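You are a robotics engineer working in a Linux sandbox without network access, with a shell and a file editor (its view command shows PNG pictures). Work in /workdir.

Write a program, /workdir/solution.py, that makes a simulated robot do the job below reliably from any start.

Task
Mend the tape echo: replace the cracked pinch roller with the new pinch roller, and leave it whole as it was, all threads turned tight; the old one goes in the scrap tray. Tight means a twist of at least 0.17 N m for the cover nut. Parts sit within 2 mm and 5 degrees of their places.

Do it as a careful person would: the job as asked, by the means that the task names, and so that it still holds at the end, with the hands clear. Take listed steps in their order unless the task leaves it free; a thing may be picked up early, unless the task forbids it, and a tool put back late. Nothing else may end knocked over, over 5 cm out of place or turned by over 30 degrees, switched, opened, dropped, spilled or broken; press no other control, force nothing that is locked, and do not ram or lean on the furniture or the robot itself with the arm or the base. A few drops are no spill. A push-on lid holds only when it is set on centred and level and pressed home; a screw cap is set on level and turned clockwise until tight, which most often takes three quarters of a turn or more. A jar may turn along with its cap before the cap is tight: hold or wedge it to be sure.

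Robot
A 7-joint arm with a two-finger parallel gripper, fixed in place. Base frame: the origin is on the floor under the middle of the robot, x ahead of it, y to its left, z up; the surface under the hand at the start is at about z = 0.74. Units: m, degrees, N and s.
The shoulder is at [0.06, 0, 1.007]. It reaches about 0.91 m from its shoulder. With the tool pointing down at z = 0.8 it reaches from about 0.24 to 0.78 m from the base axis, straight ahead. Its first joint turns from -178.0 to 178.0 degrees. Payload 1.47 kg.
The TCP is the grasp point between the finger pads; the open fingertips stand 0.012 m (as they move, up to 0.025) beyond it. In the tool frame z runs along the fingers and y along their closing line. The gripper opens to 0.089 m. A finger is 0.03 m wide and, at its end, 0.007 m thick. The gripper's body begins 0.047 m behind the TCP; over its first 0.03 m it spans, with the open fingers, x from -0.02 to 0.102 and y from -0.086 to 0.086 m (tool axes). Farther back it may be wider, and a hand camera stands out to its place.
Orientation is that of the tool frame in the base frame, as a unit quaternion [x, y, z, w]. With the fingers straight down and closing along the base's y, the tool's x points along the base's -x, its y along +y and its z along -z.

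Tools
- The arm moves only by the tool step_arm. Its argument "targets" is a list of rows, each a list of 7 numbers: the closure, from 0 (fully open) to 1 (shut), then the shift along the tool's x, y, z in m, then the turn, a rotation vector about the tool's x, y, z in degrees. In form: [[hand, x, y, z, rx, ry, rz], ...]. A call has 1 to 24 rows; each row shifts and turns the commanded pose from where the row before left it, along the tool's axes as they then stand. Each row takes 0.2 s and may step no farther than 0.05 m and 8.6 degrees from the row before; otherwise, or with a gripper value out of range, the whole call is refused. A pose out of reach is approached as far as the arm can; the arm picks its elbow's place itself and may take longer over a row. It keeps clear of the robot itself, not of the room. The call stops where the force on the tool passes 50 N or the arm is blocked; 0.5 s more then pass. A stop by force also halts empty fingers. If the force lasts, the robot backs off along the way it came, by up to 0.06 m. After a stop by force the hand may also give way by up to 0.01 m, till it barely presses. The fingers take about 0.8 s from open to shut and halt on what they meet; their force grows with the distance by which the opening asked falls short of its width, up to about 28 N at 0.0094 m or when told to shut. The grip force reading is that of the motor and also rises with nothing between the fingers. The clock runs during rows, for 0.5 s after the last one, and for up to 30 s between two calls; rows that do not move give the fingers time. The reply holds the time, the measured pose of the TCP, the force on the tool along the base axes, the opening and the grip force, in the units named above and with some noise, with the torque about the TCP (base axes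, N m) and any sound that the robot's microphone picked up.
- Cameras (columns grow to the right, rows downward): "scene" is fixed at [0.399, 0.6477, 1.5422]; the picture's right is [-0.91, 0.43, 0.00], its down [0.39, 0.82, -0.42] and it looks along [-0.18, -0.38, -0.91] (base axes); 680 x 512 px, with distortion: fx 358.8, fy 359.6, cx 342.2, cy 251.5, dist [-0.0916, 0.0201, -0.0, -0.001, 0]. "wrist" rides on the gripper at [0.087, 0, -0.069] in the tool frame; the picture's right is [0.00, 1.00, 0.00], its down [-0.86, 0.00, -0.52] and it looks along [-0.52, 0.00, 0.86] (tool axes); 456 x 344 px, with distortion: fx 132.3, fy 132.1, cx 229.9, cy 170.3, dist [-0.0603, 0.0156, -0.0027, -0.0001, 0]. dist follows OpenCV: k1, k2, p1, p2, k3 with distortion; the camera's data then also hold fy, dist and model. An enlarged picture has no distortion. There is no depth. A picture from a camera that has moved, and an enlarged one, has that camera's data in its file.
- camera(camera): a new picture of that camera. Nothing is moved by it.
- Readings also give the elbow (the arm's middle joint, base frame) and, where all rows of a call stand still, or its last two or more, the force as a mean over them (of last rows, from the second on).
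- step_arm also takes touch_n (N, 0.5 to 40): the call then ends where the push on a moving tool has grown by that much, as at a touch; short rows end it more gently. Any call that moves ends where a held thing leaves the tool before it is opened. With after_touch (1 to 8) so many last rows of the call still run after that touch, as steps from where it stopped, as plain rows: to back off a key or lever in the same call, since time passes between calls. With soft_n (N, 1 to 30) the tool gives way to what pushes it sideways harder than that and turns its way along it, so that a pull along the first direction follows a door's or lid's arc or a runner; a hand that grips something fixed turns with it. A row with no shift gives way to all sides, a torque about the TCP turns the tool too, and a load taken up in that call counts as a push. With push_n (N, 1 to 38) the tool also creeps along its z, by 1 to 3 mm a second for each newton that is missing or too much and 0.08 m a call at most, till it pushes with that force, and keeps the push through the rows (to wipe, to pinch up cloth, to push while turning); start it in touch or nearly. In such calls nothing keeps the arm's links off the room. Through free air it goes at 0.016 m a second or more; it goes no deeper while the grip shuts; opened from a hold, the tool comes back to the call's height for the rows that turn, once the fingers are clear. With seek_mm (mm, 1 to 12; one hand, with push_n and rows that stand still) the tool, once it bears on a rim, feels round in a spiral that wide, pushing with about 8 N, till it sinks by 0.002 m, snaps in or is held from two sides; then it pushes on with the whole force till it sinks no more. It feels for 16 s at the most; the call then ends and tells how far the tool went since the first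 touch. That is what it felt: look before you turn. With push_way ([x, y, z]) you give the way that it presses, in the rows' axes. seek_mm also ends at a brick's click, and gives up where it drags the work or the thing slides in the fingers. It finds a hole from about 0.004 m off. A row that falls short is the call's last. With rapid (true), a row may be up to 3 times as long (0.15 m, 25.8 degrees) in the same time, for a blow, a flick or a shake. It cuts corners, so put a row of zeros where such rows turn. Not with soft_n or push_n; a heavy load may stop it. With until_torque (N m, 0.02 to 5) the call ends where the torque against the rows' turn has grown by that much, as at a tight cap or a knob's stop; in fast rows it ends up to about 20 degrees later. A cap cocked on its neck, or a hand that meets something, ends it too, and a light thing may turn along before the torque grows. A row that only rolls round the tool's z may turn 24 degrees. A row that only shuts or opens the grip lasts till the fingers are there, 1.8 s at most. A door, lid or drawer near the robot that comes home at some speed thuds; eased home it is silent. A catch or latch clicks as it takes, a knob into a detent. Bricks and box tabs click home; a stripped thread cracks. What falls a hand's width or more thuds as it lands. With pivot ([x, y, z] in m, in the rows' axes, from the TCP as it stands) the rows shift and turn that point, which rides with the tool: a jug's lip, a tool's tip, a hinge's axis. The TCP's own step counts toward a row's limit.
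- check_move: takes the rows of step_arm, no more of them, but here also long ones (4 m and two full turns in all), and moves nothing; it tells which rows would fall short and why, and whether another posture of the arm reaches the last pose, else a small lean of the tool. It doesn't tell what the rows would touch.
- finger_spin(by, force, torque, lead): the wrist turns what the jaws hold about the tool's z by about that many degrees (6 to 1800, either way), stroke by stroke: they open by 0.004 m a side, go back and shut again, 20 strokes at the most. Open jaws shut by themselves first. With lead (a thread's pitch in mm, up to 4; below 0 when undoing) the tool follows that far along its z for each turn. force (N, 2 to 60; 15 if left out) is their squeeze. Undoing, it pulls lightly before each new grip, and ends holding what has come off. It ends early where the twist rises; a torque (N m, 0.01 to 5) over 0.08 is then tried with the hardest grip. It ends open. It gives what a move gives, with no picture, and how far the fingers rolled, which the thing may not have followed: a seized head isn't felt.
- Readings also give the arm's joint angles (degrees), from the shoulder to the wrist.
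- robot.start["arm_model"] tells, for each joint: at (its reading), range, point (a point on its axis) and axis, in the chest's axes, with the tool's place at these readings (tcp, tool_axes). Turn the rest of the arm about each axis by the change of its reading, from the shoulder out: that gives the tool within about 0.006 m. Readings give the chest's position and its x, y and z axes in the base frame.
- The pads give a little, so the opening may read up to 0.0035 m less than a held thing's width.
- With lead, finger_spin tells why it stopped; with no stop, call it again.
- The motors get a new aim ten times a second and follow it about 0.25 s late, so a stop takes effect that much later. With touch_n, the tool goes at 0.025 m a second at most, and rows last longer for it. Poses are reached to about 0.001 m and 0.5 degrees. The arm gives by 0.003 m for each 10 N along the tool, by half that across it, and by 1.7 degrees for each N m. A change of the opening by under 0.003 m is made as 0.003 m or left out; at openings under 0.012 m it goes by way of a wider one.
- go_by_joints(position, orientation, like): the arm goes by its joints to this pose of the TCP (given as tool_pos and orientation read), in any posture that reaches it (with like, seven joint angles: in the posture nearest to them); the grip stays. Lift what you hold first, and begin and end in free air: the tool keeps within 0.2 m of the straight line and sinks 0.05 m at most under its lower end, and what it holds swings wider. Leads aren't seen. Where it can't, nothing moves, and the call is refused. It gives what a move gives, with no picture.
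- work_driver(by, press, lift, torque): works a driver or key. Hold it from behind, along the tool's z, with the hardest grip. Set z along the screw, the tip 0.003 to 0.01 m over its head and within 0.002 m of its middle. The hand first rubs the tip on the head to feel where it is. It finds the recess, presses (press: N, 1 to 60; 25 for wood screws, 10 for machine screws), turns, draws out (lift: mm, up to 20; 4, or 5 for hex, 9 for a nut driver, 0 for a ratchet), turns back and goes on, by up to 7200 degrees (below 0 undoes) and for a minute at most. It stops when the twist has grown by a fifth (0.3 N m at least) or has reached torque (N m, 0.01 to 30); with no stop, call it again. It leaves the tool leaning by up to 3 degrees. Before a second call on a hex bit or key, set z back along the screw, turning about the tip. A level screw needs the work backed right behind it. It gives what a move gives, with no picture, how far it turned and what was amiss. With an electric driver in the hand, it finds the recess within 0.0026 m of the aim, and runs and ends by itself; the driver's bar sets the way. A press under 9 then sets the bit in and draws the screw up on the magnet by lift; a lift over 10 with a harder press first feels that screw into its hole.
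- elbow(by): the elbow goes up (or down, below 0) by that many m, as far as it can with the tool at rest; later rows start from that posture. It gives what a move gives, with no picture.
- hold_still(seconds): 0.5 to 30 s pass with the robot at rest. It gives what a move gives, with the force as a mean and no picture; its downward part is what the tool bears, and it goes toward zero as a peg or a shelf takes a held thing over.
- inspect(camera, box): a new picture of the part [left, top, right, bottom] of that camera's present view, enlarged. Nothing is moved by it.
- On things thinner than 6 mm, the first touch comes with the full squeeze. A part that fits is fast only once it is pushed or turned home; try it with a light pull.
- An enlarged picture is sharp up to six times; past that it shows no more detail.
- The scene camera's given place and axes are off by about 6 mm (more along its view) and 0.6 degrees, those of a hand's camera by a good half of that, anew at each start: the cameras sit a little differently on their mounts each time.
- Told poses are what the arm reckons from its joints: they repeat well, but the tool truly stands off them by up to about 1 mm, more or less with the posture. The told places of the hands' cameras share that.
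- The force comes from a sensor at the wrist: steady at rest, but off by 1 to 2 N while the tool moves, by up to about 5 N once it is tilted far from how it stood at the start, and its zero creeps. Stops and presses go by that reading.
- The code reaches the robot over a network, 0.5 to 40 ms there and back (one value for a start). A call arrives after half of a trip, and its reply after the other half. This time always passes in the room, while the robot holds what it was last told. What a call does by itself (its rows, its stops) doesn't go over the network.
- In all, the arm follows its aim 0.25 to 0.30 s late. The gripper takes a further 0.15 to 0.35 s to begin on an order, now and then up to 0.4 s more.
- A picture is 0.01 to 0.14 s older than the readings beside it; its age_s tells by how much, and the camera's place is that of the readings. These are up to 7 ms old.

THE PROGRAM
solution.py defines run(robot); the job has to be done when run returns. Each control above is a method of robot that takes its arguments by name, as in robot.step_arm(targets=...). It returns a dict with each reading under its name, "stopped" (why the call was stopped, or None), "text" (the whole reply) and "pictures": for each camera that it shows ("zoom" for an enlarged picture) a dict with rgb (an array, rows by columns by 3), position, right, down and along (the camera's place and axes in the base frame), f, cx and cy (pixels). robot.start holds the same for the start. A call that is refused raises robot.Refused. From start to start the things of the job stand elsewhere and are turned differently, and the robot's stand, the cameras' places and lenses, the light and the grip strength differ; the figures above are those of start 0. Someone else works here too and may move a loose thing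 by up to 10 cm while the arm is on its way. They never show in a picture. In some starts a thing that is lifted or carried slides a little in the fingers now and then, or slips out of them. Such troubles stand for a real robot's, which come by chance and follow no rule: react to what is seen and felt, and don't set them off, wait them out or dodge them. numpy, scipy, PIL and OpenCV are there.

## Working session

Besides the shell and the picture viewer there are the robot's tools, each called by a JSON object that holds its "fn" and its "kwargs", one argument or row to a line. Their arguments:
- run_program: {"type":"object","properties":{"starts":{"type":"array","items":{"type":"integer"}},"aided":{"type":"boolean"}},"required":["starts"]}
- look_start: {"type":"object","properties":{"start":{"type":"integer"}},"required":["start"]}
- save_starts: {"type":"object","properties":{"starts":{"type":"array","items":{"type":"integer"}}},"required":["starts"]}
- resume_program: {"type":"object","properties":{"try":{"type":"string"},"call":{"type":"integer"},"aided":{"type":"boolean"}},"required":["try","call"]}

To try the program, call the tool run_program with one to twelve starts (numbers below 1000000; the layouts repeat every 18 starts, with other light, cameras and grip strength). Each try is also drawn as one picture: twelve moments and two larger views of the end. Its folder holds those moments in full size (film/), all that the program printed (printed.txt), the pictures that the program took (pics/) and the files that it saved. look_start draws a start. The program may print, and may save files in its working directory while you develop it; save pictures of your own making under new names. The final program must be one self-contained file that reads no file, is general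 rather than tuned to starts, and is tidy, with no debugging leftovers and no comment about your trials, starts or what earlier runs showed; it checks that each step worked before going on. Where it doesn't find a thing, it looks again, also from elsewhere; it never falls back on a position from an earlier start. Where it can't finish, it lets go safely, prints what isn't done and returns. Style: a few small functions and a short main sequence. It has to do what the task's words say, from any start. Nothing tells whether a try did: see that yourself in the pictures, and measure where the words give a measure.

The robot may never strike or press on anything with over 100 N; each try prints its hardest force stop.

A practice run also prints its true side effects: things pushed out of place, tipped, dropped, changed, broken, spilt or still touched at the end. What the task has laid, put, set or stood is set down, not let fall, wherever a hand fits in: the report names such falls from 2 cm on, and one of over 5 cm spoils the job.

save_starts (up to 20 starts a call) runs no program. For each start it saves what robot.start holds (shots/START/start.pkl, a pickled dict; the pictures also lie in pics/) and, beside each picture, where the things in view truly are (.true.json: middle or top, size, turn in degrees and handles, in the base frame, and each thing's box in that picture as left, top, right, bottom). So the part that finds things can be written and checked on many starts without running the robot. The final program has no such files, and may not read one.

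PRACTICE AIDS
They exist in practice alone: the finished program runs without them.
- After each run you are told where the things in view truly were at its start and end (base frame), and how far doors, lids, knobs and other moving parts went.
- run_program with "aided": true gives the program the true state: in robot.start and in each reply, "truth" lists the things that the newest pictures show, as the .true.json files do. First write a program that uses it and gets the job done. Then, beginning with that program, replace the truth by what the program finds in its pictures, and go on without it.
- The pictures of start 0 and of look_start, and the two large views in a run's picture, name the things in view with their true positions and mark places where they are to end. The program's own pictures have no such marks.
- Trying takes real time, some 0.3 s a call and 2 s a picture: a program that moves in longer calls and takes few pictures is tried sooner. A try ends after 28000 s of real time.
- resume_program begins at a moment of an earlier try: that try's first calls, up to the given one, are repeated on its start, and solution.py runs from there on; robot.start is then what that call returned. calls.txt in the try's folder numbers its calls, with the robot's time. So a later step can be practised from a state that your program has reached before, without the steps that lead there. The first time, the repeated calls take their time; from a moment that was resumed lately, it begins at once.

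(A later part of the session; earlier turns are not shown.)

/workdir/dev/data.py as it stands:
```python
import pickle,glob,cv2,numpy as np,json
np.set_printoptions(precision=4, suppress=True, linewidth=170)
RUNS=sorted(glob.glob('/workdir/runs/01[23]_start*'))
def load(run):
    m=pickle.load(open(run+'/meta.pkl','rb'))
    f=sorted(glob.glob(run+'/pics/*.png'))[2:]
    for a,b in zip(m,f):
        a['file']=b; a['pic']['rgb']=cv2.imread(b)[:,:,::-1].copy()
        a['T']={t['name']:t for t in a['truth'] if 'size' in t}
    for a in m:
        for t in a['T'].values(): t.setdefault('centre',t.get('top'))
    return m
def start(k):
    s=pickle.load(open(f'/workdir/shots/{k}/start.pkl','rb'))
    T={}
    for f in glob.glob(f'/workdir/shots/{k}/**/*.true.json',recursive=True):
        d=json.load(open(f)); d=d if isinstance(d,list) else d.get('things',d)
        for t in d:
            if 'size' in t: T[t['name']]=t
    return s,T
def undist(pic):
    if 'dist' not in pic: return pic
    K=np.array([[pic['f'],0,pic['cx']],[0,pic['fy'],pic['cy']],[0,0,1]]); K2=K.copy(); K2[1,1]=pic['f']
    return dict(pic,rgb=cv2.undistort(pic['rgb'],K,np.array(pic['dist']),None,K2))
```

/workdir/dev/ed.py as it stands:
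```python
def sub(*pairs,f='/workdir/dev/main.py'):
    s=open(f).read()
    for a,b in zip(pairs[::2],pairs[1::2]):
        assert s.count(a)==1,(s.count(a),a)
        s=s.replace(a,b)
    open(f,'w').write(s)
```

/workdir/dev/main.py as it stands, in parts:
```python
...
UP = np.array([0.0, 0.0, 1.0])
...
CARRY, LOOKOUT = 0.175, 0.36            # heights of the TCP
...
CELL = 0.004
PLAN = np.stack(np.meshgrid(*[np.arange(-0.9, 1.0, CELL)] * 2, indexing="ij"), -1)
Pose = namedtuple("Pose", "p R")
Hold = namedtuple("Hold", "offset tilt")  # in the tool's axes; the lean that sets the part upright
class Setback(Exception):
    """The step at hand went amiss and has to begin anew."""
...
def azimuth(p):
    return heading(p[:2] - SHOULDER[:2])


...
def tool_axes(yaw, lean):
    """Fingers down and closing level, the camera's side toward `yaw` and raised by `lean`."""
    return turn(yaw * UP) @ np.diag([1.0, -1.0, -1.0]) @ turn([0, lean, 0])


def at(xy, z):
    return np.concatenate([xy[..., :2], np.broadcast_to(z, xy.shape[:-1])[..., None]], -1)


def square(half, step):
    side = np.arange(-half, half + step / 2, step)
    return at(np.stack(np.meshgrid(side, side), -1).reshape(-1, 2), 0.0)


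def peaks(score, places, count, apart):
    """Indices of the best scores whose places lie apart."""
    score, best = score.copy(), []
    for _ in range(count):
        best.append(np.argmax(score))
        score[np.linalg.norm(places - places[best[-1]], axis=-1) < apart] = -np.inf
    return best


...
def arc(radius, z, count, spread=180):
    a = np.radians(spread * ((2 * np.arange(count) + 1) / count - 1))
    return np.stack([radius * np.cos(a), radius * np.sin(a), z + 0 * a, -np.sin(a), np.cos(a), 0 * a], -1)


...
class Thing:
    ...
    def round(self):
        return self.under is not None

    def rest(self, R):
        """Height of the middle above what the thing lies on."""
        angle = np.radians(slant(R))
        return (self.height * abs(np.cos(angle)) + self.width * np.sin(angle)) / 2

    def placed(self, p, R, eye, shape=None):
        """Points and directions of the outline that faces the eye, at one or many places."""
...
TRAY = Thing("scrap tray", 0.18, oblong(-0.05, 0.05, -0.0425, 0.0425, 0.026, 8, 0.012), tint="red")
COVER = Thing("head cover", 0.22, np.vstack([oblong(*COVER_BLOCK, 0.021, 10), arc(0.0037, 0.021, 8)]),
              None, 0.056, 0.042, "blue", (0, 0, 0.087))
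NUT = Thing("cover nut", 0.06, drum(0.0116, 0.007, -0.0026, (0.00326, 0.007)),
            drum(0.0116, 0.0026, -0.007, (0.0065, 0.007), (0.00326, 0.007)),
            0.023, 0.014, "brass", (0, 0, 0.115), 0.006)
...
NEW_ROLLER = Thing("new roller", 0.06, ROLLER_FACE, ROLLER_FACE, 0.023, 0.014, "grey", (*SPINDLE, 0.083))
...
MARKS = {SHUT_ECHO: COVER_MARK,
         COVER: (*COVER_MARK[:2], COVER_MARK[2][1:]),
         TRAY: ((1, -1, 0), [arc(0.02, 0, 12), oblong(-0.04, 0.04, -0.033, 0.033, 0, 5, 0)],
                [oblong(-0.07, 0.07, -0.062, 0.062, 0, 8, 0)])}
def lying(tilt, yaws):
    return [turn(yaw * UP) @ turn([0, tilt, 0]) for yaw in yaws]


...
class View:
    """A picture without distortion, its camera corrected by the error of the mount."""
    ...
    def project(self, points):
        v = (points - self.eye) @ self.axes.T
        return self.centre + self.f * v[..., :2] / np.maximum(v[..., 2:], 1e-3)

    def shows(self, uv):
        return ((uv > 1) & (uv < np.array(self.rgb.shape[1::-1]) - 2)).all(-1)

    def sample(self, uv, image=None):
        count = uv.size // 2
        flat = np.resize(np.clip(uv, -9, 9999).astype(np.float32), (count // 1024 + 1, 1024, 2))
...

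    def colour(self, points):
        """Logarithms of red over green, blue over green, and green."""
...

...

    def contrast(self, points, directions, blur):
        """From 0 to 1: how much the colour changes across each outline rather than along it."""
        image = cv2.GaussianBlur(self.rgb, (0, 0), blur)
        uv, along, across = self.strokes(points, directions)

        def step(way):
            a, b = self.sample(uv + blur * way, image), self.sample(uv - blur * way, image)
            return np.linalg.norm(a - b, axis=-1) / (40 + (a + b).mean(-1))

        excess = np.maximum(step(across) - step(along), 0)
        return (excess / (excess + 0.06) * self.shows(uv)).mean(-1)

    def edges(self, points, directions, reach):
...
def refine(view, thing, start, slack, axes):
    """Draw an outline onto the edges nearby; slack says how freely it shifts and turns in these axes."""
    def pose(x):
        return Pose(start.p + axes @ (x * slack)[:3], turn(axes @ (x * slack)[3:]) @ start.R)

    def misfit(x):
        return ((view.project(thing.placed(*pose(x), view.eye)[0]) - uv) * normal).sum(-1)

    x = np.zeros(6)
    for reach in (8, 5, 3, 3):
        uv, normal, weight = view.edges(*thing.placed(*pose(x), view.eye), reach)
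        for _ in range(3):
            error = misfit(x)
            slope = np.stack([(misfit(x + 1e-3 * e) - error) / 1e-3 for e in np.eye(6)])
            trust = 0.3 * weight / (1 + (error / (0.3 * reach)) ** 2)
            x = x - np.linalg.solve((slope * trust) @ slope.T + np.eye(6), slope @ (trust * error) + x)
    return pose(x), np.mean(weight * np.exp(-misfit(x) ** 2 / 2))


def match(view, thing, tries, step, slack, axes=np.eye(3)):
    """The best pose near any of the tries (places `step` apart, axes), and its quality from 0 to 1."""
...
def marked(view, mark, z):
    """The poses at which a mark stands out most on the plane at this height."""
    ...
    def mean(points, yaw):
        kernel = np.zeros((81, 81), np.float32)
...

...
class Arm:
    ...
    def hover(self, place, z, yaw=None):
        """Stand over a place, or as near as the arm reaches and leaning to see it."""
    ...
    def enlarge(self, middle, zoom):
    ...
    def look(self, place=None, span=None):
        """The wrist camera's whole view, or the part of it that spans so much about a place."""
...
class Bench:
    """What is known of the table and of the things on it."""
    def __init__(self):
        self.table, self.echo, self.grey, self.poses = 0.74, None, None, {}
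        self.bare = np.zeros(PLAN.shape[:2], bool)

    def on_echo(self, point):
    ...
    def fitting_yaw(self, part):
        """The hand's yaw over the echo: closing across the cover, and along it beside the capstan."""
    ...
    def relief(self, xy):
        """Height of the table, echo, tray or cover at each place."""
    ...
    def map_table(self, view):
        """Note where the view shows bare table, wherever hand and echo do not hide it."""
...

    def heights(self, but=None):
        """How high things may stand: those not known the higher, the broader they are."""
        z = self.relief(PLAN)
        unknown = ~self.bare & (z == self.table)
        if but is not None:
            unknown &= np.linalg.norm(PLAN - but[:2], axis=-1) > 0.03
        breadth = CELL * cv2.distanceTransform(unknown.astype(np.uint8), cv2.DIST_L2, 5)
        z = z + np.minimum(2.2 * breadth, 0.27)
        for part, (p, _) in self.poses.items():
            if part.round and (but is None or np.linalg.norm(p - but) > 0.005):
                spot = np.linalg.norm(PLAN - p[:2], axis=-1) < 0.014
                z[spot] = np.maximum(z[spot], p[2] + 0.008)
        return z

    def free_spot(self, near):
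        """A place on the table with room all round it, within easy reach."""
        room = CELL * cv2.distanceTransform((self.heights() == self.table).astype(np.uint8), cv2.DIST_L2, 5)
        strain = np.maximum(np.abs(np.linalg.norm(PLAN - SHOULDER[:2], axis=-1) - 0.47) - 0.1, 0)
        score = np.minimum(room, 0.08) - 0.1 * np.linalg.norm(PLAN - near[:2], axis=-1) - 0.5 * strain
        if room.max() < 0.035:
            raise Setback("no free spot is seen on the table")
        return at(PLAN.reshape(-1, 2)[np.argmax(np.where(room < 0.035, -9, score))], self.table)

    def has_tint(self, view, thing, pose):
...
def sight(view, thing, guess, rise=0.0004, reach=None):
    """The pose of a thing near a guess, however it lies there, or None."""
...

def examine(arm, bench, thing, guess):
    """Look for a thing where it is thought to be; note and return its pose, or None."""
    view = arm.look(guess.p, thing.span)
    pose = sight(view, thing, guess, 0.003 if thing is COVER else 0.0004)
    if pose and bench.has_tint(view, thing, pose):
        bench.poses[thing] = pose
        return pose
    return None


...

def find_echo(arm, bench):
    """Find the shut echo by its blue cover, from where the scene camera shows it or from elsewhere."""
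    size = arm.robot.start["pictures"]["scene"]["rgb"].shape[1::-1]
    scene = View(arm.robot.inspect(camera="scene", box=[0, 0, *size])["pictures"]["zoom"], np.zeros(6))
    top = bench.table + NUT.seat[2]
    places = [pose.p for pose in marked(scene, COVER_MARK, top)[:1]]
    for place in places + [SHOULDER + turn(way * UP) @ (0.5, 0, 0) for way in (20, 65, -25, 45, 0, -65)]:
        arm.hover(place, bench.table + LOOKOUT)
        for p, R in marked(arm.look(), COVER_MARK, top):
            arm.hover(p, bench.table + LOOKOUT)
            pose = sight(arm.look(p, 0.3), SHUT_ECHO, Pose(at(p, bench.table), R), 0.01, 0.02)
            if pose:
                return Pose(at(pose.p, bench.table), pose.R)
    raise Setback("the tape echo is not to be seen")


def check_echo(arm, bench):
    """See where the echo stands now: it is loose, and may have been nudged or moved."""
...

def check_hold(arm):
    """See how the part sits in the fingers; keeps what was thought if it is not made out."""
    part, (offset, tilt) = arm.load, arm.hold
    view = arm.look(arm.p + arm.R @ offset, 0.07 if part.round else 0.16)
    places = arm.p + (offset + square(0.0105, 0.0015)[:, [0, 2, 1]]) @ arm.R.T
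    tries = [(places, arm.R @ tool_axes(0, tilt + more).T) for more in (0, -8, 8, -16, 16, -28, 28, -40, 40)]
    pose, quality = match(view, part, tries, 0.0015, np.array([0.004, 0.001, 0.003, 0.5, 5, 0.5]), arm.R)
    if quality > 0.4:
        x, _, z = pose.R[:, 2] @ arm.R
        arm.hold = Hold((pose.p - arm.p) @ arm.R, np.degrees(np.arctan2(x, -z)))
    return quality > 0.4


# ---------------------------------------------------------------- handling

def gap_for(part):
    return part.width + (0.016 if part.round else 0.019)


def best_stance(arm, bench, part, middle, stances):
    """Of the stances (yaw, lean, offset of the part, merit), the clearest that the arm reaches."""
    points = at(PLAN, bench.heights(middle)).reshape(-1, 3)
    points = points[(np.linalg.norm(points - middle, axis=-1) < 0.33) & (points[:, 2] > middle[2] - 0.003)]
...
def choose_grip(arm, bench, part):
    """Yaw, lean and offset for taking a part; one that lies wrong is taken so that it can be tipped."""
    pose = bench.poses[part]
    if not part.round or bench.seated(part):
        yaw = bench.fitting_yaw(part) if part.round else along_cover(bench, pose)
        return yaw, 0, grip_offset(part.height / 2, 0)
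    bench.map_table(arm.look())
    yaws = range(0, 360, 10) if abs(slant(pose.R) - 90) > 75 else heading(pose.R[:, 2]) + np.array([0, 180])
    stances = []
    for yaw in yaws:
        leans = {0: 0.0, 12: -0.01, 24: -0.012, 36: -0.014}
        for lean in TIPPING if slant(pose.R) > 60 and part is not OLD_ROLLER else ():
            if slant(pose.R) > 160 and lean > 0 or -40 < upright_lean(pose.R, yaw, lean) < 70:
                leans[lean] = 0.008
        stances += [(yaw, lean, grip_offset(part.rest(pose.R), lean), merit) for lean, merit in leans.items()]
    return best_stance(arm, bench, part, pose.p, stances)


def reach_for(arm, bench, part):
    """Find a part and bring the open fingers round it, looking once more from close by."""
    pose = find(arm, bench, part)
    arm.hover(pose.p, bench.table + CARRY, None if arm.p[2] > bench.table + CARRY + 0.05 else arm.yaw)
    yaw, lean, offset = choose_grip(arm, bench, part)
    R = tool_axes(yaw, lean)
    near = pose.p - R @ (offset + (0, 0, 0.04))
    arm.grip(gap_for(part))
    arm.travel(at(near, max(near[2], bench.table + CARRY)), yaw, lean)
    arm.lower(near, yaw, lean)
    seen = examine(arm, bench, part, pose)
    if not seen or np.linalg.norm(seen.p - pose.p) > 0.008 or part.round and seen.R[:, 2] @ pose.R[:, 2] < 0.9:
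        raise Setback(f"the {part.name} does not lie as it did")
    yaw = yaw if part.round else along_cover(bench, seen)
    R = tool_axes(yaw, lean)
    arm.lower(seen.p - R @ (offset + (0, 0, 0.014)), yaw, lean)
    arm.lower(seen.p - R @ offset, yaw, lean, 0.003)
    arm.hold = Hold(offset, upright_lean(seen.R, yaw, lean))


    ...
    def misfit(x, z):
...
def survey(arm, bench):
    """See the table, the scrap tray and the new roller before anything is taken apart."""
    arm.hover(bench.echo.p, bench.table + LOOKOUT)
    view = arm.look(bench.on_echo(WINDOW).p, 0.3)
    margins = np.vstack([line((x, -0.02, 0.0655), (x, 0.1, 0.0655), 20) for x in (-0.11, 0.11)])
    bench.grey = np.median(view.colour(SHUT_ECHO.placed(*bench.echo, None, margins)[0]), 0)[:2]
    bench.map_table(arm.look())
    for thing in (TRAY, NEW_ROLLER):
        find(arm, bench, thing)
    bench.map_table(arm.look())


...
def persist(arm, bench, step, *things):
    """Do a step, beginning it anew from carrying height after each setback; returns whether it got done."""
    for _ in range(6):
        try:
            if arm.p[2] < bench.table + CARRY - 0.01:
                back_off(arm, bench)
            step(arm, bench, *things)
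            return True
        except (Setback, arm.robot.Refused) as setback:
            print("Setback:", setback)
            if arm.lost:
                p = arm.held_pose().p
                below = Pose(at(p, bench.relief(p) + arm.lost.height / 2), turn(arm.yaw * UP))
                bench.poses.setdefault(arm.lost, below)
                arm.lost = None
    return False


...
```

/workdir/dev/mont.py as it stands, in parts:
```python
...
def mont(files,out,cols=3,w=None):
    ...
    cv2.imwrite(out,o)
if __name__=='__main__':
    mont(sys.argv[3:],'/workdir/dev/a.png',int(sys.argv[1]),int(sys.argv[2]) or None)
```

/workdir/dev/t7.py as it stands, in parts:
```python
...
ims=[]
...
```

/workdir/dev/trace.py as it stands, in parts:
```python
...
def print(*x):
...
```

View /workdir/dev/a.png

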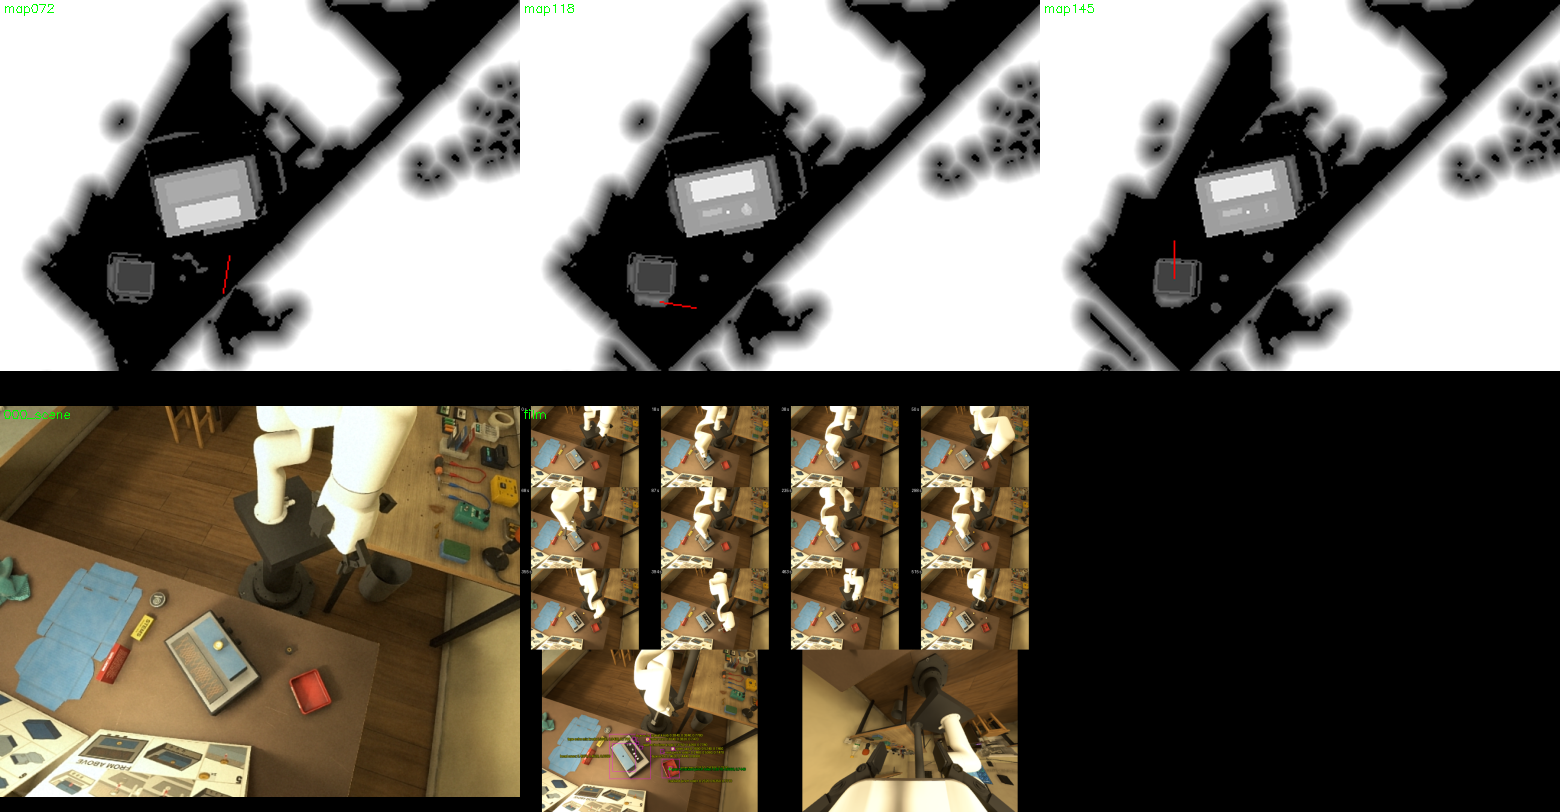

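```bash
cd /workdir/dev && cat > rp.py <<'EOF'
"""replay helpers for runs made with main.py+trace"""
import sys,glob,json,pickle,cv2,numpy as np,importlib
sys.path.insert(0,'/workdir/dev')
import main as M
np.set_printoptions(precision=4, suppress=True, linewidth=190)
TH={t.name:t for t in (M.TRAY,M.COVER,M.NUT,M.CAP,M.OLD_ROLLER,M.NEW_ROLLER)}
def rundir(r): return r if r.startswith('/') else glob.glob('/workdir/runs/'+r)[0]
def pics(run):
    run=rundir(run)
    calls=[int(l.split()[0]) for l in open(run+'/calls.txt') if l.split()[-1]=='inspect']
    files=sorted(glob.glob(run+'/pics/*_zoom.png'),key=lambda f:int(f.split('/')[-1].split('_')[0]))
    return dict(zip(calls,files))
def pic(run,n):
    f=pics(run)[n]; d=json.load(open(f[:-4]+'.json')); d['rgb']=cv2.imread(f)[:,:,::-1].copy(); return d
def state(run,n):
    run=rundir(run)
    fs=[f for f in sorted(glob.glob(run+'/state*.pkl'),key=lambda f:int(f.split('state')[-1][:-4])) if int(f.split('state')[-1][:-4])<=n]
    _,mount,table,echo,grey,poses,bare=pickle.load(open(fs[-1],'rb'))[:7]
    b=M.Bench(); b.table=table; b.echo=echo and M.Pose(*echo); b.grey=grey; b.poses={TH[k]:M.Pose(*v) for k,v in poses.items()}
    b.bare=np.unpackbits(bare)[:b.bare.size].reshape(b.bare.shape)>0
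    return mount,b
def view(run,n,m=None):
    return M.View(pic(run,n),state(run,m or n)[0])
def draw(v,thing,pose,im=None,col=(0,255,0)):
    im=v.rgb[:,:,::-1].astype('u1').copy() if im is None else im
    for u in v.project(thing.placed(*pose,v.eye)[0]): cv2.circle(im,tuple(int(round(x)) for x in u),1,col,-1)
    return im
if __name__=='__main__':
    # rp.py run cols width n1 n2 ...  -> a.png with the last fit of each picture drawn
    from mont import mont
    run=rundir(sys.argv[1]); P=pics(run); rec=pickle.load(open(run+'/rec.pkl','rb')); ims=[]
    for n in map(int,sys.argv[4:]):
        im=cv2.imread(P[n]); r=[x for x in rec if x[0]==n]
        if r:
            r=r[-1]; v=M.View(pic(run,n),np.zeros(6)); v.eye,v.axes=r[5],r[6]
            th=TH.get(r[1]) or M.OPEN_ECHO
            draw(v,th,(r[2],r[3]),im); cv2.putText(im,'%s q %.2f'%(r[1],r[4]),(3,40),0,0.7,(0,255,255),2)
        cv2.putText(im,str(n),(3,18),0,0.7,(0,255,0),2); ims.append(im)
    mont(ims,'/workdir/dev/a.png',int(sys.argv[2]),int(sys.argv[3]))
EOF
cat > u1.py <<'EOF'
from rp import *
from main import *
run='014_start0'
mount,b=state(run,51)
print(b.grey)
v=View(pic(run,42),mount)
p=np.array([0.248,0.506,0.747])
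base=at(p+square(0.01,0.0025),b.table)
for R in lying(0,[0])+lying(90,range(0,180,36)):
    pl=base+NEW_ROLLER.rest(R)*UP
    s=v.contrast(*NEW_ROLLER.placed(pl,R,v.eye),1.3); i=s.argmax()
    patch = np.vstack([arc(0.37 * .023, 0.45 * .014, 16), arc(.023 / 2, 0, 6, 60)])
    print(s.max(),pl[i],b.has_tint(v,NEW_ROLLER,Pose(pl[i],R)),np.median(v.colour(NEW_ROLLER.placed(pl[i],R,v.eye,patch)[0]),0))
print(v.rgb.shape, v.sample(v.project(p[None]+[[0.008,0,0.007],[0.02,0,-0.007],[0,0.008,0.007]])))
ground=at(np.array([0.4,0.4,0])+square(.45,.0025),b.table); base=ground[v.shows(v.project(ground))]
R=np.eye(3); s=v.contrast(*NEW_ROLLER.placed(base+.007*UP,R,v.eye),1.3)
for i in peaks(s,base,8,.015): print(s[i],base[i],b.has_tint(v,NEW_ROLLER,Pose(base[i]+.007*UP,R)))
cv2.imwrite('a.png',v.rgb[:,:,::-1])
EOF
python3 u1.py; cat t7.py | head -50
```

```text
[ 0.1287 -0.27  ]
0.49682218 [0.248  0.506  0.7467] True [ 0.1675 -0.3467  4.0155]
0.39962223 [0.2405 0.506  0.7512] True [ 0.2442 -0.4634  4.0728]
0.32390803 [0.2405 0.5035 0.7512] True [ 0.2401 -0.4309  4.0302]
0.35482678 [0.2555 0.511  0.7512] True [ 0.2827 -0.439   4.166 ]
0.28242356 [0.248  0.5085 0.7512] True [ 0.1508 -0.3594  4.074 ]
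0.38010666 [0.253  0.5035 0.7512] True [ 0.2599 -0.4056  3.9595]
(347, 456, 3) [[60.707  49.9902 34.3242]
 [87.5215 62.8477 35.5215]
 [65.3555 53.1914 36.0586]]
0.5689505 [0.41   0.415  0.7397] False
0.47783527 [0.2475 0.5075 0.7397] True
0.47153938 [0.56   0.1825 0.7397] True
0.4159821 [0.2775 0.595  0.7397] False
0.4138522 [0.195  0.4    0.7397] False
0.39719152 [0.54   0.175  0.7397] True
0.36794358 [0.385  0.3325 0.7397] True
0.3535381 [0.2275 0.3425 0.7397] True
import sys; sys.path.insert(0,'/workdir/dev')
from data import *; from core import *; from mont import mont
cal=pickle.load(open('/workdir/dev/cal.pkl','rb'))
ims=[]
for run in RUNS:
    m=load(run); a=m[0]; v=View(undist(a['pic']),cal[run][:6]); yaw=a['T']['head cover']['yaw']; o=np.r_[cal[run][6:],0]
    X,Y=np.meshgrid(np.arange(-0.5,0.4,0.004),-np.arange(-0.3,0.35,0.004))
    P=np.stack([X,Y,0*X+0.74],-1)@level(yaw).T+o; uv=v.project(P)
    im=v.sample(uv); ok=v.shows(uv)
    L=np.log(cv2.GaussianBlur(im,(0,0),1)+6); C=np.stack([L[...,0]-L[...,1],L[...,2]-L[...,1],L[...,1]],-1)
    ringm=(np.abs(X)>0.15)&(np.abs(X)<0.21)&(np.abs(Y-0.05)<0.1)&ok
    ref=np.median(C[ringm],0)
    d=C-ref
    vis=np.stack([128+d[...,1]*500,128+d[...,2]*100,128+d[...,0]*500],-1).clip(0,255).astype('u1')*ok[...,None]
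    free=(np.hypot(d[...,0]/0.09,d[...,1]/0.11)<1)&(d[...,2]>-0.9)&(d[...,2]<0.55)&ok
    o2=im[:,:,::-1].astype('u1')*ok[...,None]; o3=o2.copy(); o3[free]=(0,160,0)
    ims+=[o2,vis,o3]
mont(ims,'/workdir/dev/a.png',6,320)[ WARN:0@1.486] global loadsave.cpp:1063 imwrite_ Unsupported depth image for selected encoder is fallbacked to CV_8U.
```

```bash
cd /workdir/dev && python3 rp.py 014_start0 4 400 50 156 164 188 70 79 116 125 133 143 153 93
```

```text
(no output)
```

View /workdir/dev/a.png

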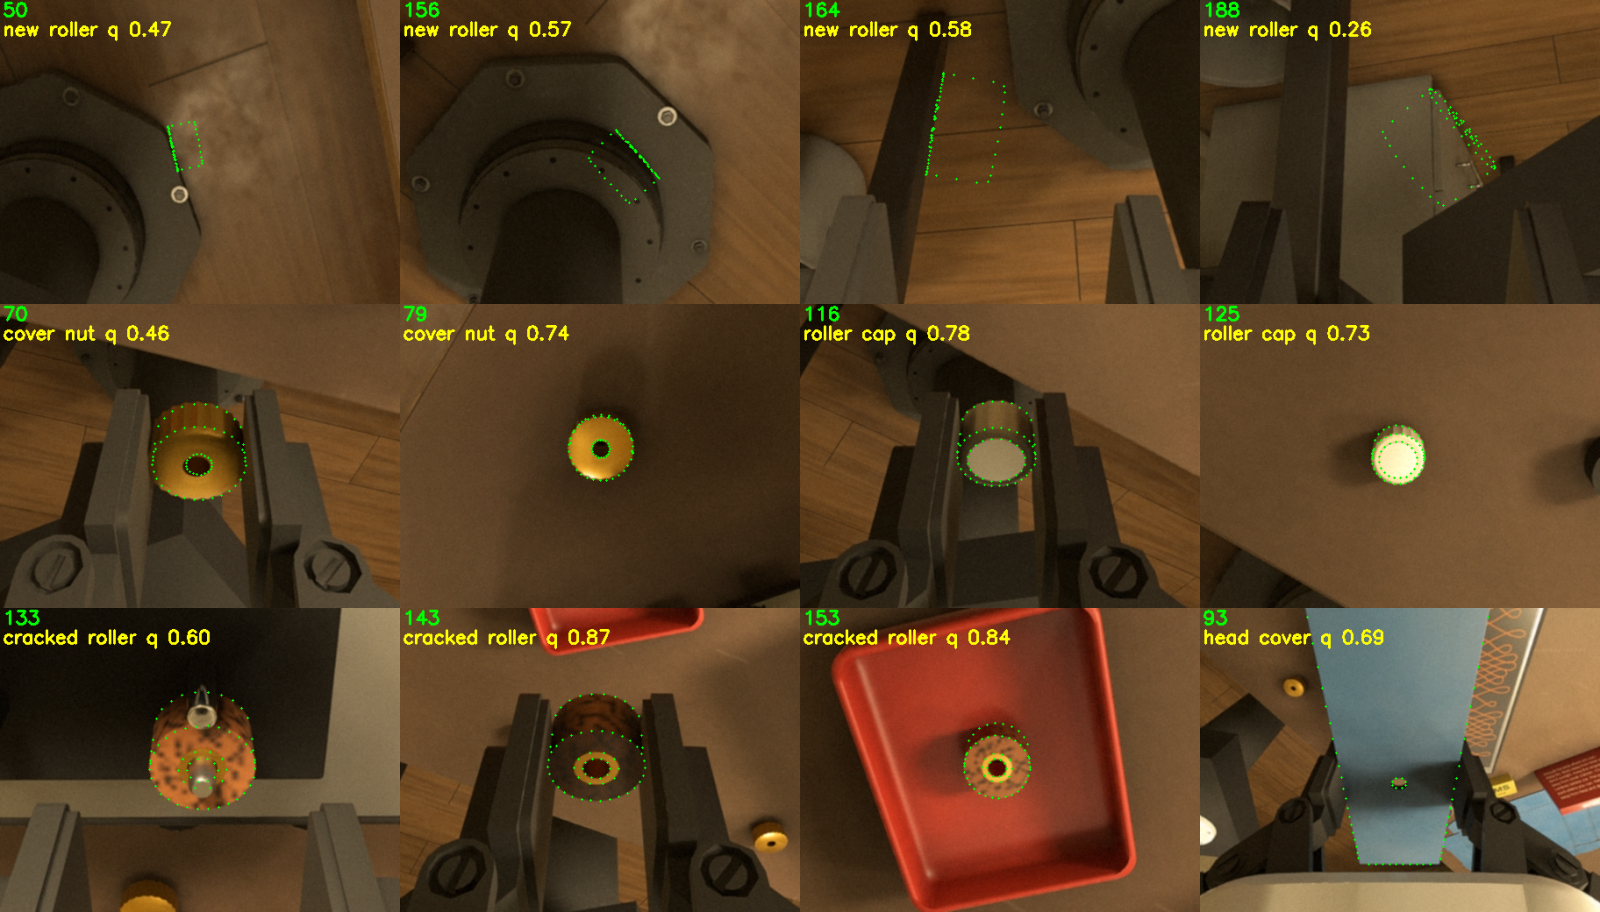

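```bash
cd /workdir/dev && cat > u2.py <<'EOF'
from rp import *
from mont import mont
run='014_start0'
rec=pickle.load(open(rundir(run)+'/rec.pkl','rb'))
r=[x for x in rec if x[0]==70][-1]
v=view(run,70); T=r[9]['cover nut']; print(T)
def big(pose):
    im=cv2.resize(np.clip(v.rgb[:,:,::-1]*1.5,0,255).astype('u1'),None,fx=4,fy=4,interpolation=cv2.INTER_CUBIC)
    for u in v.project(M.NUT.placed(*pose,v.eye)[0]): cv2.circle(im,tuple(int(round(4*x+1.5)) for x in u),2,(0,255,0),-1)
    return im[380:1000,600:1220]
p=np.array(T['centre'])+[-0.0013,0.0004,-0.0004]
pose,q=M.refine(v,M.NUT,M.Pose(p,np.eye(3)),np.array([.002,.002,.0004,.5,.5,.5]),np.eye(3)); print(pose.p-p,q)
mont([big((r[2],r[3])),big(pose)],'a.png',2)
EOF
python3 u2.py
```

```text
{'name': 'cover nut', 'centre': [0.288, 0.419, 0.894], 'size': [0.024, 0.024, 0.014], 'yaw': 150.0, 'tilt': 1, 'foot_top_z': [0.886, 0.901]}
[ 0.0001  0.0002 -0.0001] 0.7436953532270956
```

View /workdir/dev/a.png

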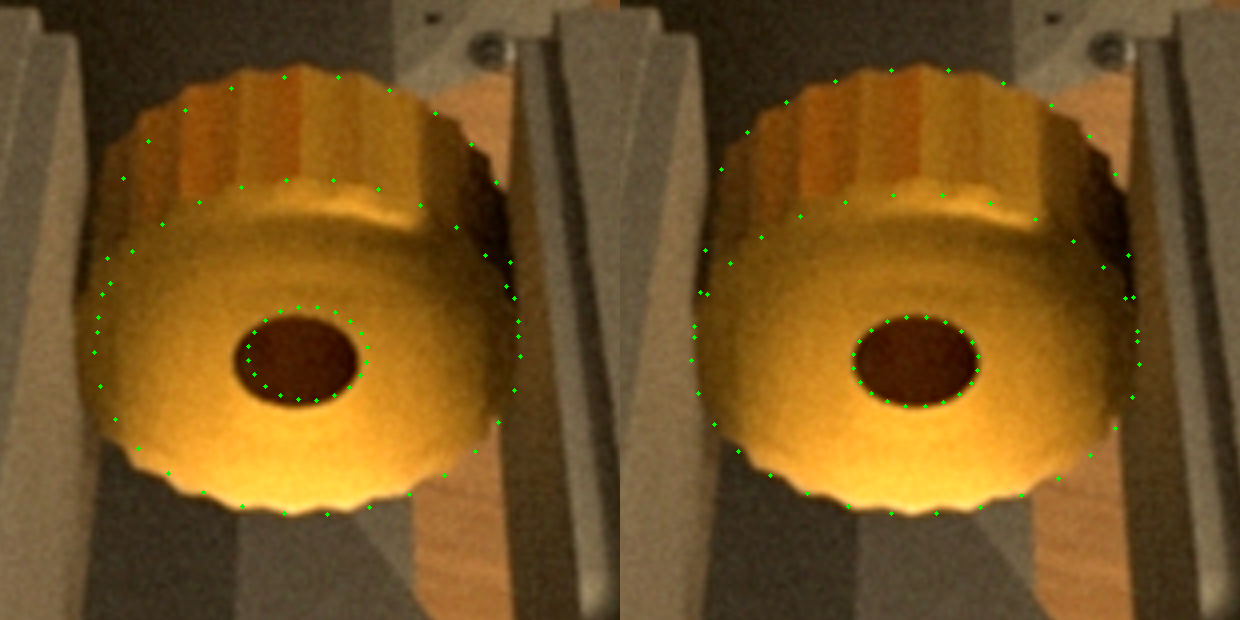

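```bash
cd /workdir/dev && cat ed.py mk.sh && tail -22 main.py && cat > /tmp/e.py <<'EOF'
import sys; sys.path.insert(0,'/workdir/dev')
from ed import sub
sub('''    def contrast(self, points, directions, blur):
''','''    def shares(self, points):
        """Each point's share of an outline: less where many crowd together in the picture."""
        uv = self.project(points.reshape(-1, *points.shape[-2:]).mean(0))
        apart = np.linalg.norm(uv[:, None] - uv, axis=-1)
        room = 1 / np.exp(-(apart / (0.08 * apart.max() + 1e-6)) ** 2).sum(1)
        return room / room.sum()

    def contrast(self, points, directions, blur):
''',
'''        return (excess / (excess + 0.06) * self.shows(uv)).mean(-1)
''','''        return (excess / (excess + 0.06) * self.shows(uv)) @ self.shares(points)
''',
'''    return pose(x), np.mean(weight * np.exp(-misfit(x) ** 2 / 2))
''','''    return pose(x), weight * np.exp(-misfit(x) ** 2 / 2) @ view.shares(thing.placed(*pose(x), view.eye)[0])
''',
'''    def heights(self, but=None):
''','''    def tabletop(self):
        """The cells within the bounds of the bare table that adjoins the echo."""
        beside = cv2.dilate((self.relief(PLAN) > self.table).astype(np.uint8), np.ones((15, 15)))
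        patches = cv2.connectedComponents(cv2.morphologyEx(beside | self.bare, cv2.MORPH_OPEN, np.ones((7, 7))))[1]
        bounds = cv2.convexHull(cv2.findNonZero(np.isin(patches, patches[beside > 0]).astype(np.uint8)))
        return cv2.fillConvexPoly(0 * beside, bounds, 1) > 0

    def heights(self, but=None):
''',
'''        room = CELL * cv2.distanceTransform((self.heights() == self.table).astype(np.uint8), cv2.DIST_L2, 5)
''','''        room = depth((self.heights() == self.table) & self.tabletop())
''',
'''        breadth = CELL * cv2.distanceTransform(unknown.astype(np.uint8), cv2.DIST_L2, 5)
        z = z + np.minimum(2.2 * breadth, 0.27)
''','''        z = z + np.minimum(2.2 * depth(unknown), 0.27)
''',
'''def peaks(score''','''def cell(p):
    return tuple(np.moveaxis(np.clip(np.rint((p[..., :2] - PLAN[0, 0]) / CELL), 0, len(PLAN) - 1).astype(int), -1, 0))


def depth(cells):
    """How far inside the marked region of the plan each cell lies."""
    return CELL * cv2.distanceTransform(cells.astype(np.uint8), cv2.DIST_L2, 5)


def peaks(score''')
s=open('/workdir/dev/main.py').read()
a=s.index('def examine(arm'); b=s.index('def find_echo')
s=s[:a]+'''def recognise(arm, bench, thing, guess):
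    """The pose of a thing seen near a guess with its shape and its colour, or None."""
    view = arm.look(guess.p, thing.span)
    pose = sight(view, thing, guess, 0.003 if thing is COVER else 0.0004)
    return pose if pose and bench.has_tint(view, thing, pose) else None


def examine(arm, bench, thing, guess, within=0.03):
    """Look for a thing where it is thought to be; note and return its pose, or None."""
    pose = recognise(arm, bench, thing, guess)
    if pose and np.linalg.norm(pose.p - guess.p) < within:
        bench.poses[thing] = pose
        return pose
    return None


def suspects(arm, bench, thing):
    """The likeliest poses of a thing in all that the wrist camera sees."""
    view = arm.look()
    bench.map_table(view)
    if not thing.round:
        heights = (0.02,) if thing is TRAY else (0.11, COVER.height)
        return [Pose(at(p, bench.table + z - (z if thing is TRAY else thing.height / 2)), R)
                for z in heights for p, R in marked(view, MARKS[thing], bench.table + z)]
    ground = arm.p + square(0.45, 0.0025)
    ground = at(ground, bench.relief(ground))[depth(~bench.tabletop())[cell(ground)] < 0.02]
    tiles = [arm.enlarge(np.array(arm.lens["rgb"].shape[1::-1]) * (u, v), 2.8) for v in (0.16, 0.45) for u in (0.2, 0.5, 0.8)]
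    return (likeliest(bench, thing, tiles, ground, lying(0, [0]))
            + likeliest(bench, thing, tiles, ground, lying(90, range(0, 180, 36))) * (thing in bench.dropped))


def likeliest(bench, part, views, ground, attitudes):
    """The few poses on the ground at which the views show most of a part's outline, in its colour."""
    found = []
    for view in views:
        base = ground[view.shows(view.project(ground))]
        for R in attitudes if len(base) else []:
            places = base + part.rest(R) * UP
            score = view.contrast(*part.placed(places, R, view.eye), 1.3)
            found += [(score[i], Pose(places[i], R)) for i in peaks(score, places, 6, 0.015)
                      if bench.has_tint(view, part, Pose(places[i], R))]
    if not found:
        return []
    score, poses = zip(*found)
    return [poses[i] for i in peaks(np.array(score), np.array([pose.p for pose in poses]), 3, 0.02)]


def find(arm, bench, thing):
    """Find a thing where it was last, or else search from above there and all round the echo."""
    last = bench.poses.get(thing)
    if last:
        on_echo = last.p[2] > bench.table + 0.06
        arm.hover(last.p, bench.table + CARRY, bench.fitting_yaw(thing) if on_echo else None)
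        if on_echo:
            check_echo(arm, bench)
        if examine(arm, bench, thing, bench.poses[thing]):
            return bench.poses[thing]
    around = [bench.on_echo((x, y, 0)).p for x, y in ((0, 0), (-0.25, 0), (0, 0.2), (0.25, 0), (0, -0.15))]
    for place in ([last.p] if last else []) + around:
        arm.hover(place, bench.table + LOOKOUT)
        for pose in filter(None, [recognise(arm, bench, thing, guess) for guess in suspects(arm, bench, thing)]):
            arm.hover(pose.p, bench.table + LOOKOUT - 0.04, azimuth(pose.p) + 30)
            if examine(arm, bench, thing, pose, 0.007):
                return bench.poses[thing]
    raise Setback(f"the {thing.name} is not to be seen")


'''+s[b:]
a=s.index('def check_hold(arm'); b=s.index('# ---------------------------------------------------------------- handling')
s=s[:a]+'''def check_hold(arm):
    """See how the part sits in the fingers; keeps what was thought if it is not made out."""
    part, (offset, tilt) = arm.load, arm.hold
    view = arm.look(arm.p + arm.R @ offset, 0.07 if part.round else 0.16)

    def best(reach, slides, tips, slack):
        places = offset + square(reach, 0.001)
        places = places[np.abs(places[:, 1]) < 0.0025]
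        tries = [(arm.p + (places + slide * UP) @ arm.R.T, arm.R @ tool_axes(0, tilt + tip).T)
                 for slide in slides for tip in tips]
        return match(view, part, tries, 0.001, np.array(slack), arm.R)

    kept = best(0.002, [0], [0], [0.002, 0.001, 0.0003, 0.5, 1.5, 0.5])
    slid = best(0.008, [0, 0.004, 0.008], [0, -8, 8, -16, 16, -28, 28, -40, 40], [0.004, 0.001, 0.002, 0.5, 5, 0.5])
    pose, quality = slid if slid[1] > kept[1] + 0.07 else kept
    if quality > 0.4:
        x, _, z = pose.R[:, 2] @ arm.R
        arm.hold = Hold((pose.p - arm.p) @ arm.R, np.degrees(np.arctan2(x, -z)))
    return quality > 0.4


'''+s[b:]
open('/workdir/dev/main.py','w').write(s)
sub('''        self.bare = np.zeros(PLAN.shape[:2], bool)
''','''        self.bare, self.dropped = np.zeros(PLAN.shape[:2], bool), set()
''','''                arm.lost = None
''','''                bench.dropped.add(arm.lost)
                arm.lost = None
''','''    seen = examine(arm, bench, part, pose)
    if not seen or np.linalg.norm(seen.p - pose.p) > 0.008 or part.round and seen.R[:, 2] @ pose.R[:, 2] < 0.9:
''','''    seen = examine(arm, bench, part, pose, 0.008)
    if not seen or part.round and abs(seen.R[:, 2] @ pose.R[:, 2]) < 0.9:
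''','''    bench.map_table(arm.look())
    for thing in (TRAY, NEW_ROLLER):''','''    for thing in (TRAY, NEW_ROLLER):''')
EOF
python3 /tmp/e.py && cat > u3.py <<'EOF'
from rp import *
from main import *
import time
run='014_start0'
rec=pickle.load(open(rundir(run)+'/rec.pkl','rb'))
last={r[0]:r for r in rec}
for n,r in last.items():
    if n>170 or r[1]=='tape echo': continue
    v=View(pic(run,n),np.zeros(6)); v.eye,v.axes=r[5],r[6]
    th=TH[r[1]]
    pose,q=refine(v,th,Pose(r[2],r[3]),np.array([.001,.001,.0001,1,1,1]),np.eye(3))
    print(n,r[1],'%.2f -> %.2f'%(r[4],q),end=' | ')
mount,b=state(run,51)
tiles=[View(pic(run,n),mount) for n in range(38,44)]
ground=np.array([.4,.4,0])+square(.45,.0025); t=time.time()
ground=at(ground,b.relief(ground))[depth(~b.tabletop())[cell(ground)]<0.02]
print([p.p for p in likeliest(b,NEW_ROLLER,tiles,ground,lying(0,[0]))],time.time()-t)
print([p.p for p in likeliest(b,NEW_ROLLER,tiles,ground,lying(90,range(0,180,36)))],time.time()-t)
cv2.imwrite('a.png',(b.tabletop()*100+b.bare*100).astype('u1')[::-1,::-1])
EOF
python3 u3.py
```

```text
def sub(*pairs,f='/workdir/dev/main.py'):
    s=open(f).read()
    for a,b in zip(pairs[::2],pairs[1::2]):
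        assert s.count(a)==1,(s.count(a),a)
        s=s.replace(a,b)
    open(f,'w').write(s)
#!/bin/bash
cd /workdir; cat dev/main.py dev/trace.py "$@" > solution.py; python3 -c "import solution"


STEPS = [("find the tape echo", get_bearings),
         ("find the new roller and the scrap tray", survey),
         ("unscrew the cover nut", lay_aside, NUT),
         ("lift the head cover off", lay_aside, COVER),
         ("pull the roller cap off", lay_aside, CAP),
         ("put the cracked roller in the scrap tray", scrap, OLD_ROLLER),
         ("fit the new roller", put_back, NEW_ROLLER),
         ("press the roller cap on", press_on, CAP),
         ("put the head cover back", put_back, COVER),
         ("screw the cover nut tight", screw_on, NUT)]


def run(robot):
    arm, bench = Arm(robot), Bench()
    done = 0
    while done < len(STEPS) and persist(arm, bench, *STEPS[done][1:]):
        done += 1
    persist(arm, bench, stand_clear)
    left = [step[0] for step in STEPS[done:]]
    print("Not done: " + "; ".join(left) if left else "The tape echo is mended.")
11 cover nut 0.84 -> 0.83 | 14 cover nut 0.71 -> 0.68 | 16 cover nut 0.75 -> 0.73 | 18 cover nut 0.70 -> 0.68 | 20 cover nut 0.72 -> 0.72 | 35 scrap tray 0.83 -> 0.85 | 46 new roller 0.39 -> 0.31 | 48 new roller 0.43 -> 0.34 | 50 new roller 0.47 -> 0.30 | 55 cover nut 0.65 -> 0.64 | 60 cover nut 0.63 -> 0.61 | 70 cover nut 0.46 -> 0.43 | 79 cover nut 0.74 -> 0.71 | 82 head cover 0.76 -> 0.80 | 87 head cover 0.90 -> 0.93 | 93 head cover 0.69 -> 0.68 | 100 head cover 0.75 -> 0.77 | 103 roller cap 0.73 -> 0.75 | 108 roller cap 0.71 -> 0.73 | 116 roller cap 0.78 -> 0.78 | 125 roller cap 0.73 -> 0.74 | 128 cracked roller 0.71 -> 0.73 | 133 cracked roller 0.60 -> 0.62 | 140 scrap tray 0.86 -> 0.87 | 143 cracked roller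 0.87 -> 0.89 | 153 cracked roller 0.84 -> 0.83 | 154 scrap tray 0.86 -> 0.89 | 156 new roller 0.57 -> 0.45 | 164 new roller 0.58 -> 0.39 | 168 new roller 0.50 -> 0.33 | [array([0.5575, 0.185 , 0.7467]), array([0.2475, 0.5075, 0.7467]), array([0.54  , 0.175 , 0.7467])] 1.980982780456543
[array([0.385 , 0.3325, 0.7512]), array([0.375 , 0.3775, 0.7512]), array([0.5   , 0.5625, 0.8167])] 10.559329748153687
```

```bash
cd /workdir/dev && sed -i 's/for pose in poses\]), 3, 0.02)\]/for pose in poses]), 4, 0.02)]/' main.py && ./mk.sh
```

```text
(no output)
```

{"fn": "run_program", "kwargs": {
  "starts": [0,1],
  "aided": true
}}

```text
start 0: the program ran to its end; ended at 886 s after 372 calls; force stops 0; side effects: none; picture: runs/015_start0/film.png
truly, at the start (base frame, m): tape echo middle [0.463, 0.444, 0.8], turned -78.0 degrees; new pinch roller middle [0.248, 0.506, 0.747], turned -134.0 degrees; head cover middle [0.428, 0.437, 0.827], turned -78.0 degrees; cover nut middle [0.428, 0.437, 0.855], turned -78.0 degrees; scrap tray top [0.251, 0.636, 0.744], turned 86.0 degrees; tape echo time knob middle [0.375, 0.425, 0.778], turned to 135.0 degrees (shut 0.0, open 270.0); tape echo repeat knob middle [0.384, 0.384, 0.778], turned to 135.0 degrees (shut 0.0, open 270.0); tape echo mix knob middle [0.393, 0.343, 0.778], turned to 135.0 degrees (shut 0.0, open 270.0); scrap tray middle [0.251, 0.636, 0.753], turned 86.0 degrees
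truly, at the end (base frame, m): tape echo middle [0.463, 0.444, 0.8], turned -78.0 degrees; head cover middle [0.428, 0.436, 0.827], turned -78.0 degrees; cover nut middle [0.428, 0.437, 0.855], turned 86.0 degrees; cracked pinch roller middle [0.251, 0.635, 0.751], turned -91.0 degrees; scrap tray top [0.251, 0.636, 0.744], turned 86.0 degrees; tape echo time knob middle [0.375, 0.426, 0.778], turned to 135.0 degrees (shut 0.0, open 270.0); scrap tray middle [0.251, 0.636, 0.753], turned 86.0 degrees; memory stick pack middle [0.626, 0.251, 0.748], turned 39.0 degrees; tape echo leaflet middle [0.687, 0.671, 0.873], turned -30.0 degrees; badge tin middle [0.555, 0.18, 0.749], turned -33.0 degrees; cased cassette middle [0.727, 0.333, 0.775], turned 45.0 degrees; blue card box left side middle [0.696, 0.2, 0.741], turned to 0.0 degrees (shut 90.0, open 0.0); blue card box left front ear middle [0.624, 0.128, 0.741], turned to -0.0 degrees (shut 90.0, open 0.0)
truly, parts that move: tape echo time knob turns from 0 (shut) to 270 (open) degrees: 135 at the start, 135 to 135 on the way, 135 at the end; tape echo repeat knob turns from 0 (shut) to 270 (open) degrees: 135 at the start, 135 to 135 on the way, 135 at the end; tape echo mix knob turns from 0 (shut) to 270 (open) degrees: 135 at the start, 135 to 135 on the way, 135 at the end; blue card box left side turns from 90 (shut) to 0 (open) degrees: 0 at the start, 0 to 0 on the way, 0 at the end; blue card box left front ear turns from 90 (shut) to 0 (open) degrees: -0 at the start, -0 to -0 on the way, -0 at the end; blue card box left back ear turns from 90 (shut) to 0 (open) degrees: 0 at the start, 0 to 0 on the way, 0 at the end; blue card box front wall turns from 90 (shut) to 0 (open) degrees: -0 at the start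, -0 to -0 on the way, -0 at the end; blue card box wall top turns from 90 (shut) to 0 (open) degrees: -0 at the start, -0 to -0 on the way, -0 at the end
[184] Setback: the new roller does not lie as it did
[196] Setback: the new roller does not lie as it did
[208] Setback: the new roller does not lie as it did
[221] Setback: something is in the hand's way
[233] Setback: the new roller does not lie as it did
[372] The tape echo is mended.

start 1: the program ran to its end; ended at 458 s after 206 calls; force stops 0; side effects: none; picture: runs/015_start1/film.png
truly, at the start (base frame, m): tape echo middle [0.458, -0.072, 0.8], turned -106.0 degrees; new pinch roller middle [0.475, 0.119, 0.747], turned -58.0 degrees; head cover middle [0.424, -0.062, 0.827], turned -106.0 degrees; cover nut middle [0.424, -0.062, 0.855], turned -106.0 degrees; scrap tray top [0.39, 0.155, 0.744], turned 99.0 degrees; tape echo mix knob middle [0.349, -0.129, 0.778], turned to 135.0 degrees (shut 0.0, open 270.0); badge tin middle [0.37, -0.315, 0.749], turned -78.0 degrees; tape echo repeat knob middle [0.36, -0.088, 0.778], turned to 135.0 degrees (shut 0.0, open 270.0); blue card box left front ear middle [0.382, -0.401, 0.741], turned to -0.0 degrees (shut 90.0, open 0.0); memory stick pack middle [0.47, -0.315, 0.748], turned -6.0 degrees; tape echo time knob middle [0.372, -0.048, 0.778], turned to 135.0 degrees (shut 0.0, open 270.0); blue card box left side middle [0.483, -0.401, 0.741], turned to 0.0 degrees (shut 90.0, open 0.0); blue card box inner wall middle [0.333, -0.52, 0.741], turned to 0.0 degrees (shut 90.0, open 0.0); blue card box wall top middle [0.358, -0.52, 0.741], turned to -0.0 degrees (shut 90.0, open 0.0); blue card box front wall middle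 [0.384, -0.52, 0.741], turned to -0.0 degrees (shut 90.0, open 0.0); cased cassette middle [0.6, -0.329, 0.775], turned 0.0 degrees
truly, at the end (base frame, m): tape echo middle [0.458, -0.072, 0.8], turned -106.0 degrees; new pinch roller middle [0.475, 0.119, 0.747], turned -58.0 degrees; head cover middle [0.424, -0.063, 0.827], turned -106.0 degrees; cover nut middle [0.641, 0.054, 0.747], turned 37.0 degrees; scrap tray top [0.39, 0.155, 0.744], turned 99.0 degrees; tape echo leaflet middle [0.769, 0.123, 0.873], turned -101.0 degrees; tape echo time knob middle [0.372, -0.048, 0.778], turned to 135.0 degrees (shut 0.0, open 270.0); scrap tray middle [0.39, 0.155, 0.753], turned 99.0 degrees; tape echo repeat knob middle [0.36, -0.088, 0.778], turned to 135.0 degrees (shut 0.0, open 270.0); tape echo mix knob middle [0.349, -0.129, 0.778], turned to 135.0 degrees (shut 0.0, open 270.0); cased cassette middle [0.6, -0.329, 0.775], turned 0.0 degrees
truly, parts that move: tape echo mix knob turns from 0 (shut) to 270 (open) degrees: 135 at the start, 135 to 135 on the way, 135 at the end; tape echo repeat knob turns from 0 (shut) to 270 (open) degrees: 135 at the start, 135 to 135 on the way, 135 at the end; blue card box left front ear turns from 90 (shut) to 0 (open) degrees: -0 at the start, -0 to -0 on the way, -0 at the end; tape echo time knob turns from 0 (shut) to 270 (open) degrees: 135 at the start, 135 to 135 on the way, 135 at the end; blue card box left side turns from 90 (shut) to 0 (open) degrees: 0 at the start, 0 to 0 on the way, 0 at the end; blue card box inner wall turns from 90 (shut) to 0 (open) degrees: 0 at the start, 0 to 0 on the way, 0 at the end; blue card box wall top turns from 90 (shut) to 0 (open) degrees: -0 at the start, -0 to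 -0 on the way, -0 at the end; blue card box front wall turns from 90 (shut) to 0 (open) degrees: -0 at the start, -0 to -0 on the way, -0 at the end
[70] Setback: the cover nut has left the fingers
[104] Setback: the cover nut does not lie as it did
[148] Setback: the cover nut has left the fingers
[180] Setback: something is in the hand's way
[191] Setback: something is in the hand's way
[202] Setback: something is in the hand's way
[206] Not done: unscrew the cover nut; lift the head cover off; pull the roller cap off; put the cracked roller in the scrap tray; fit the new roller; press the roller cap on; put the head cover back; screw the cover nut tight
```

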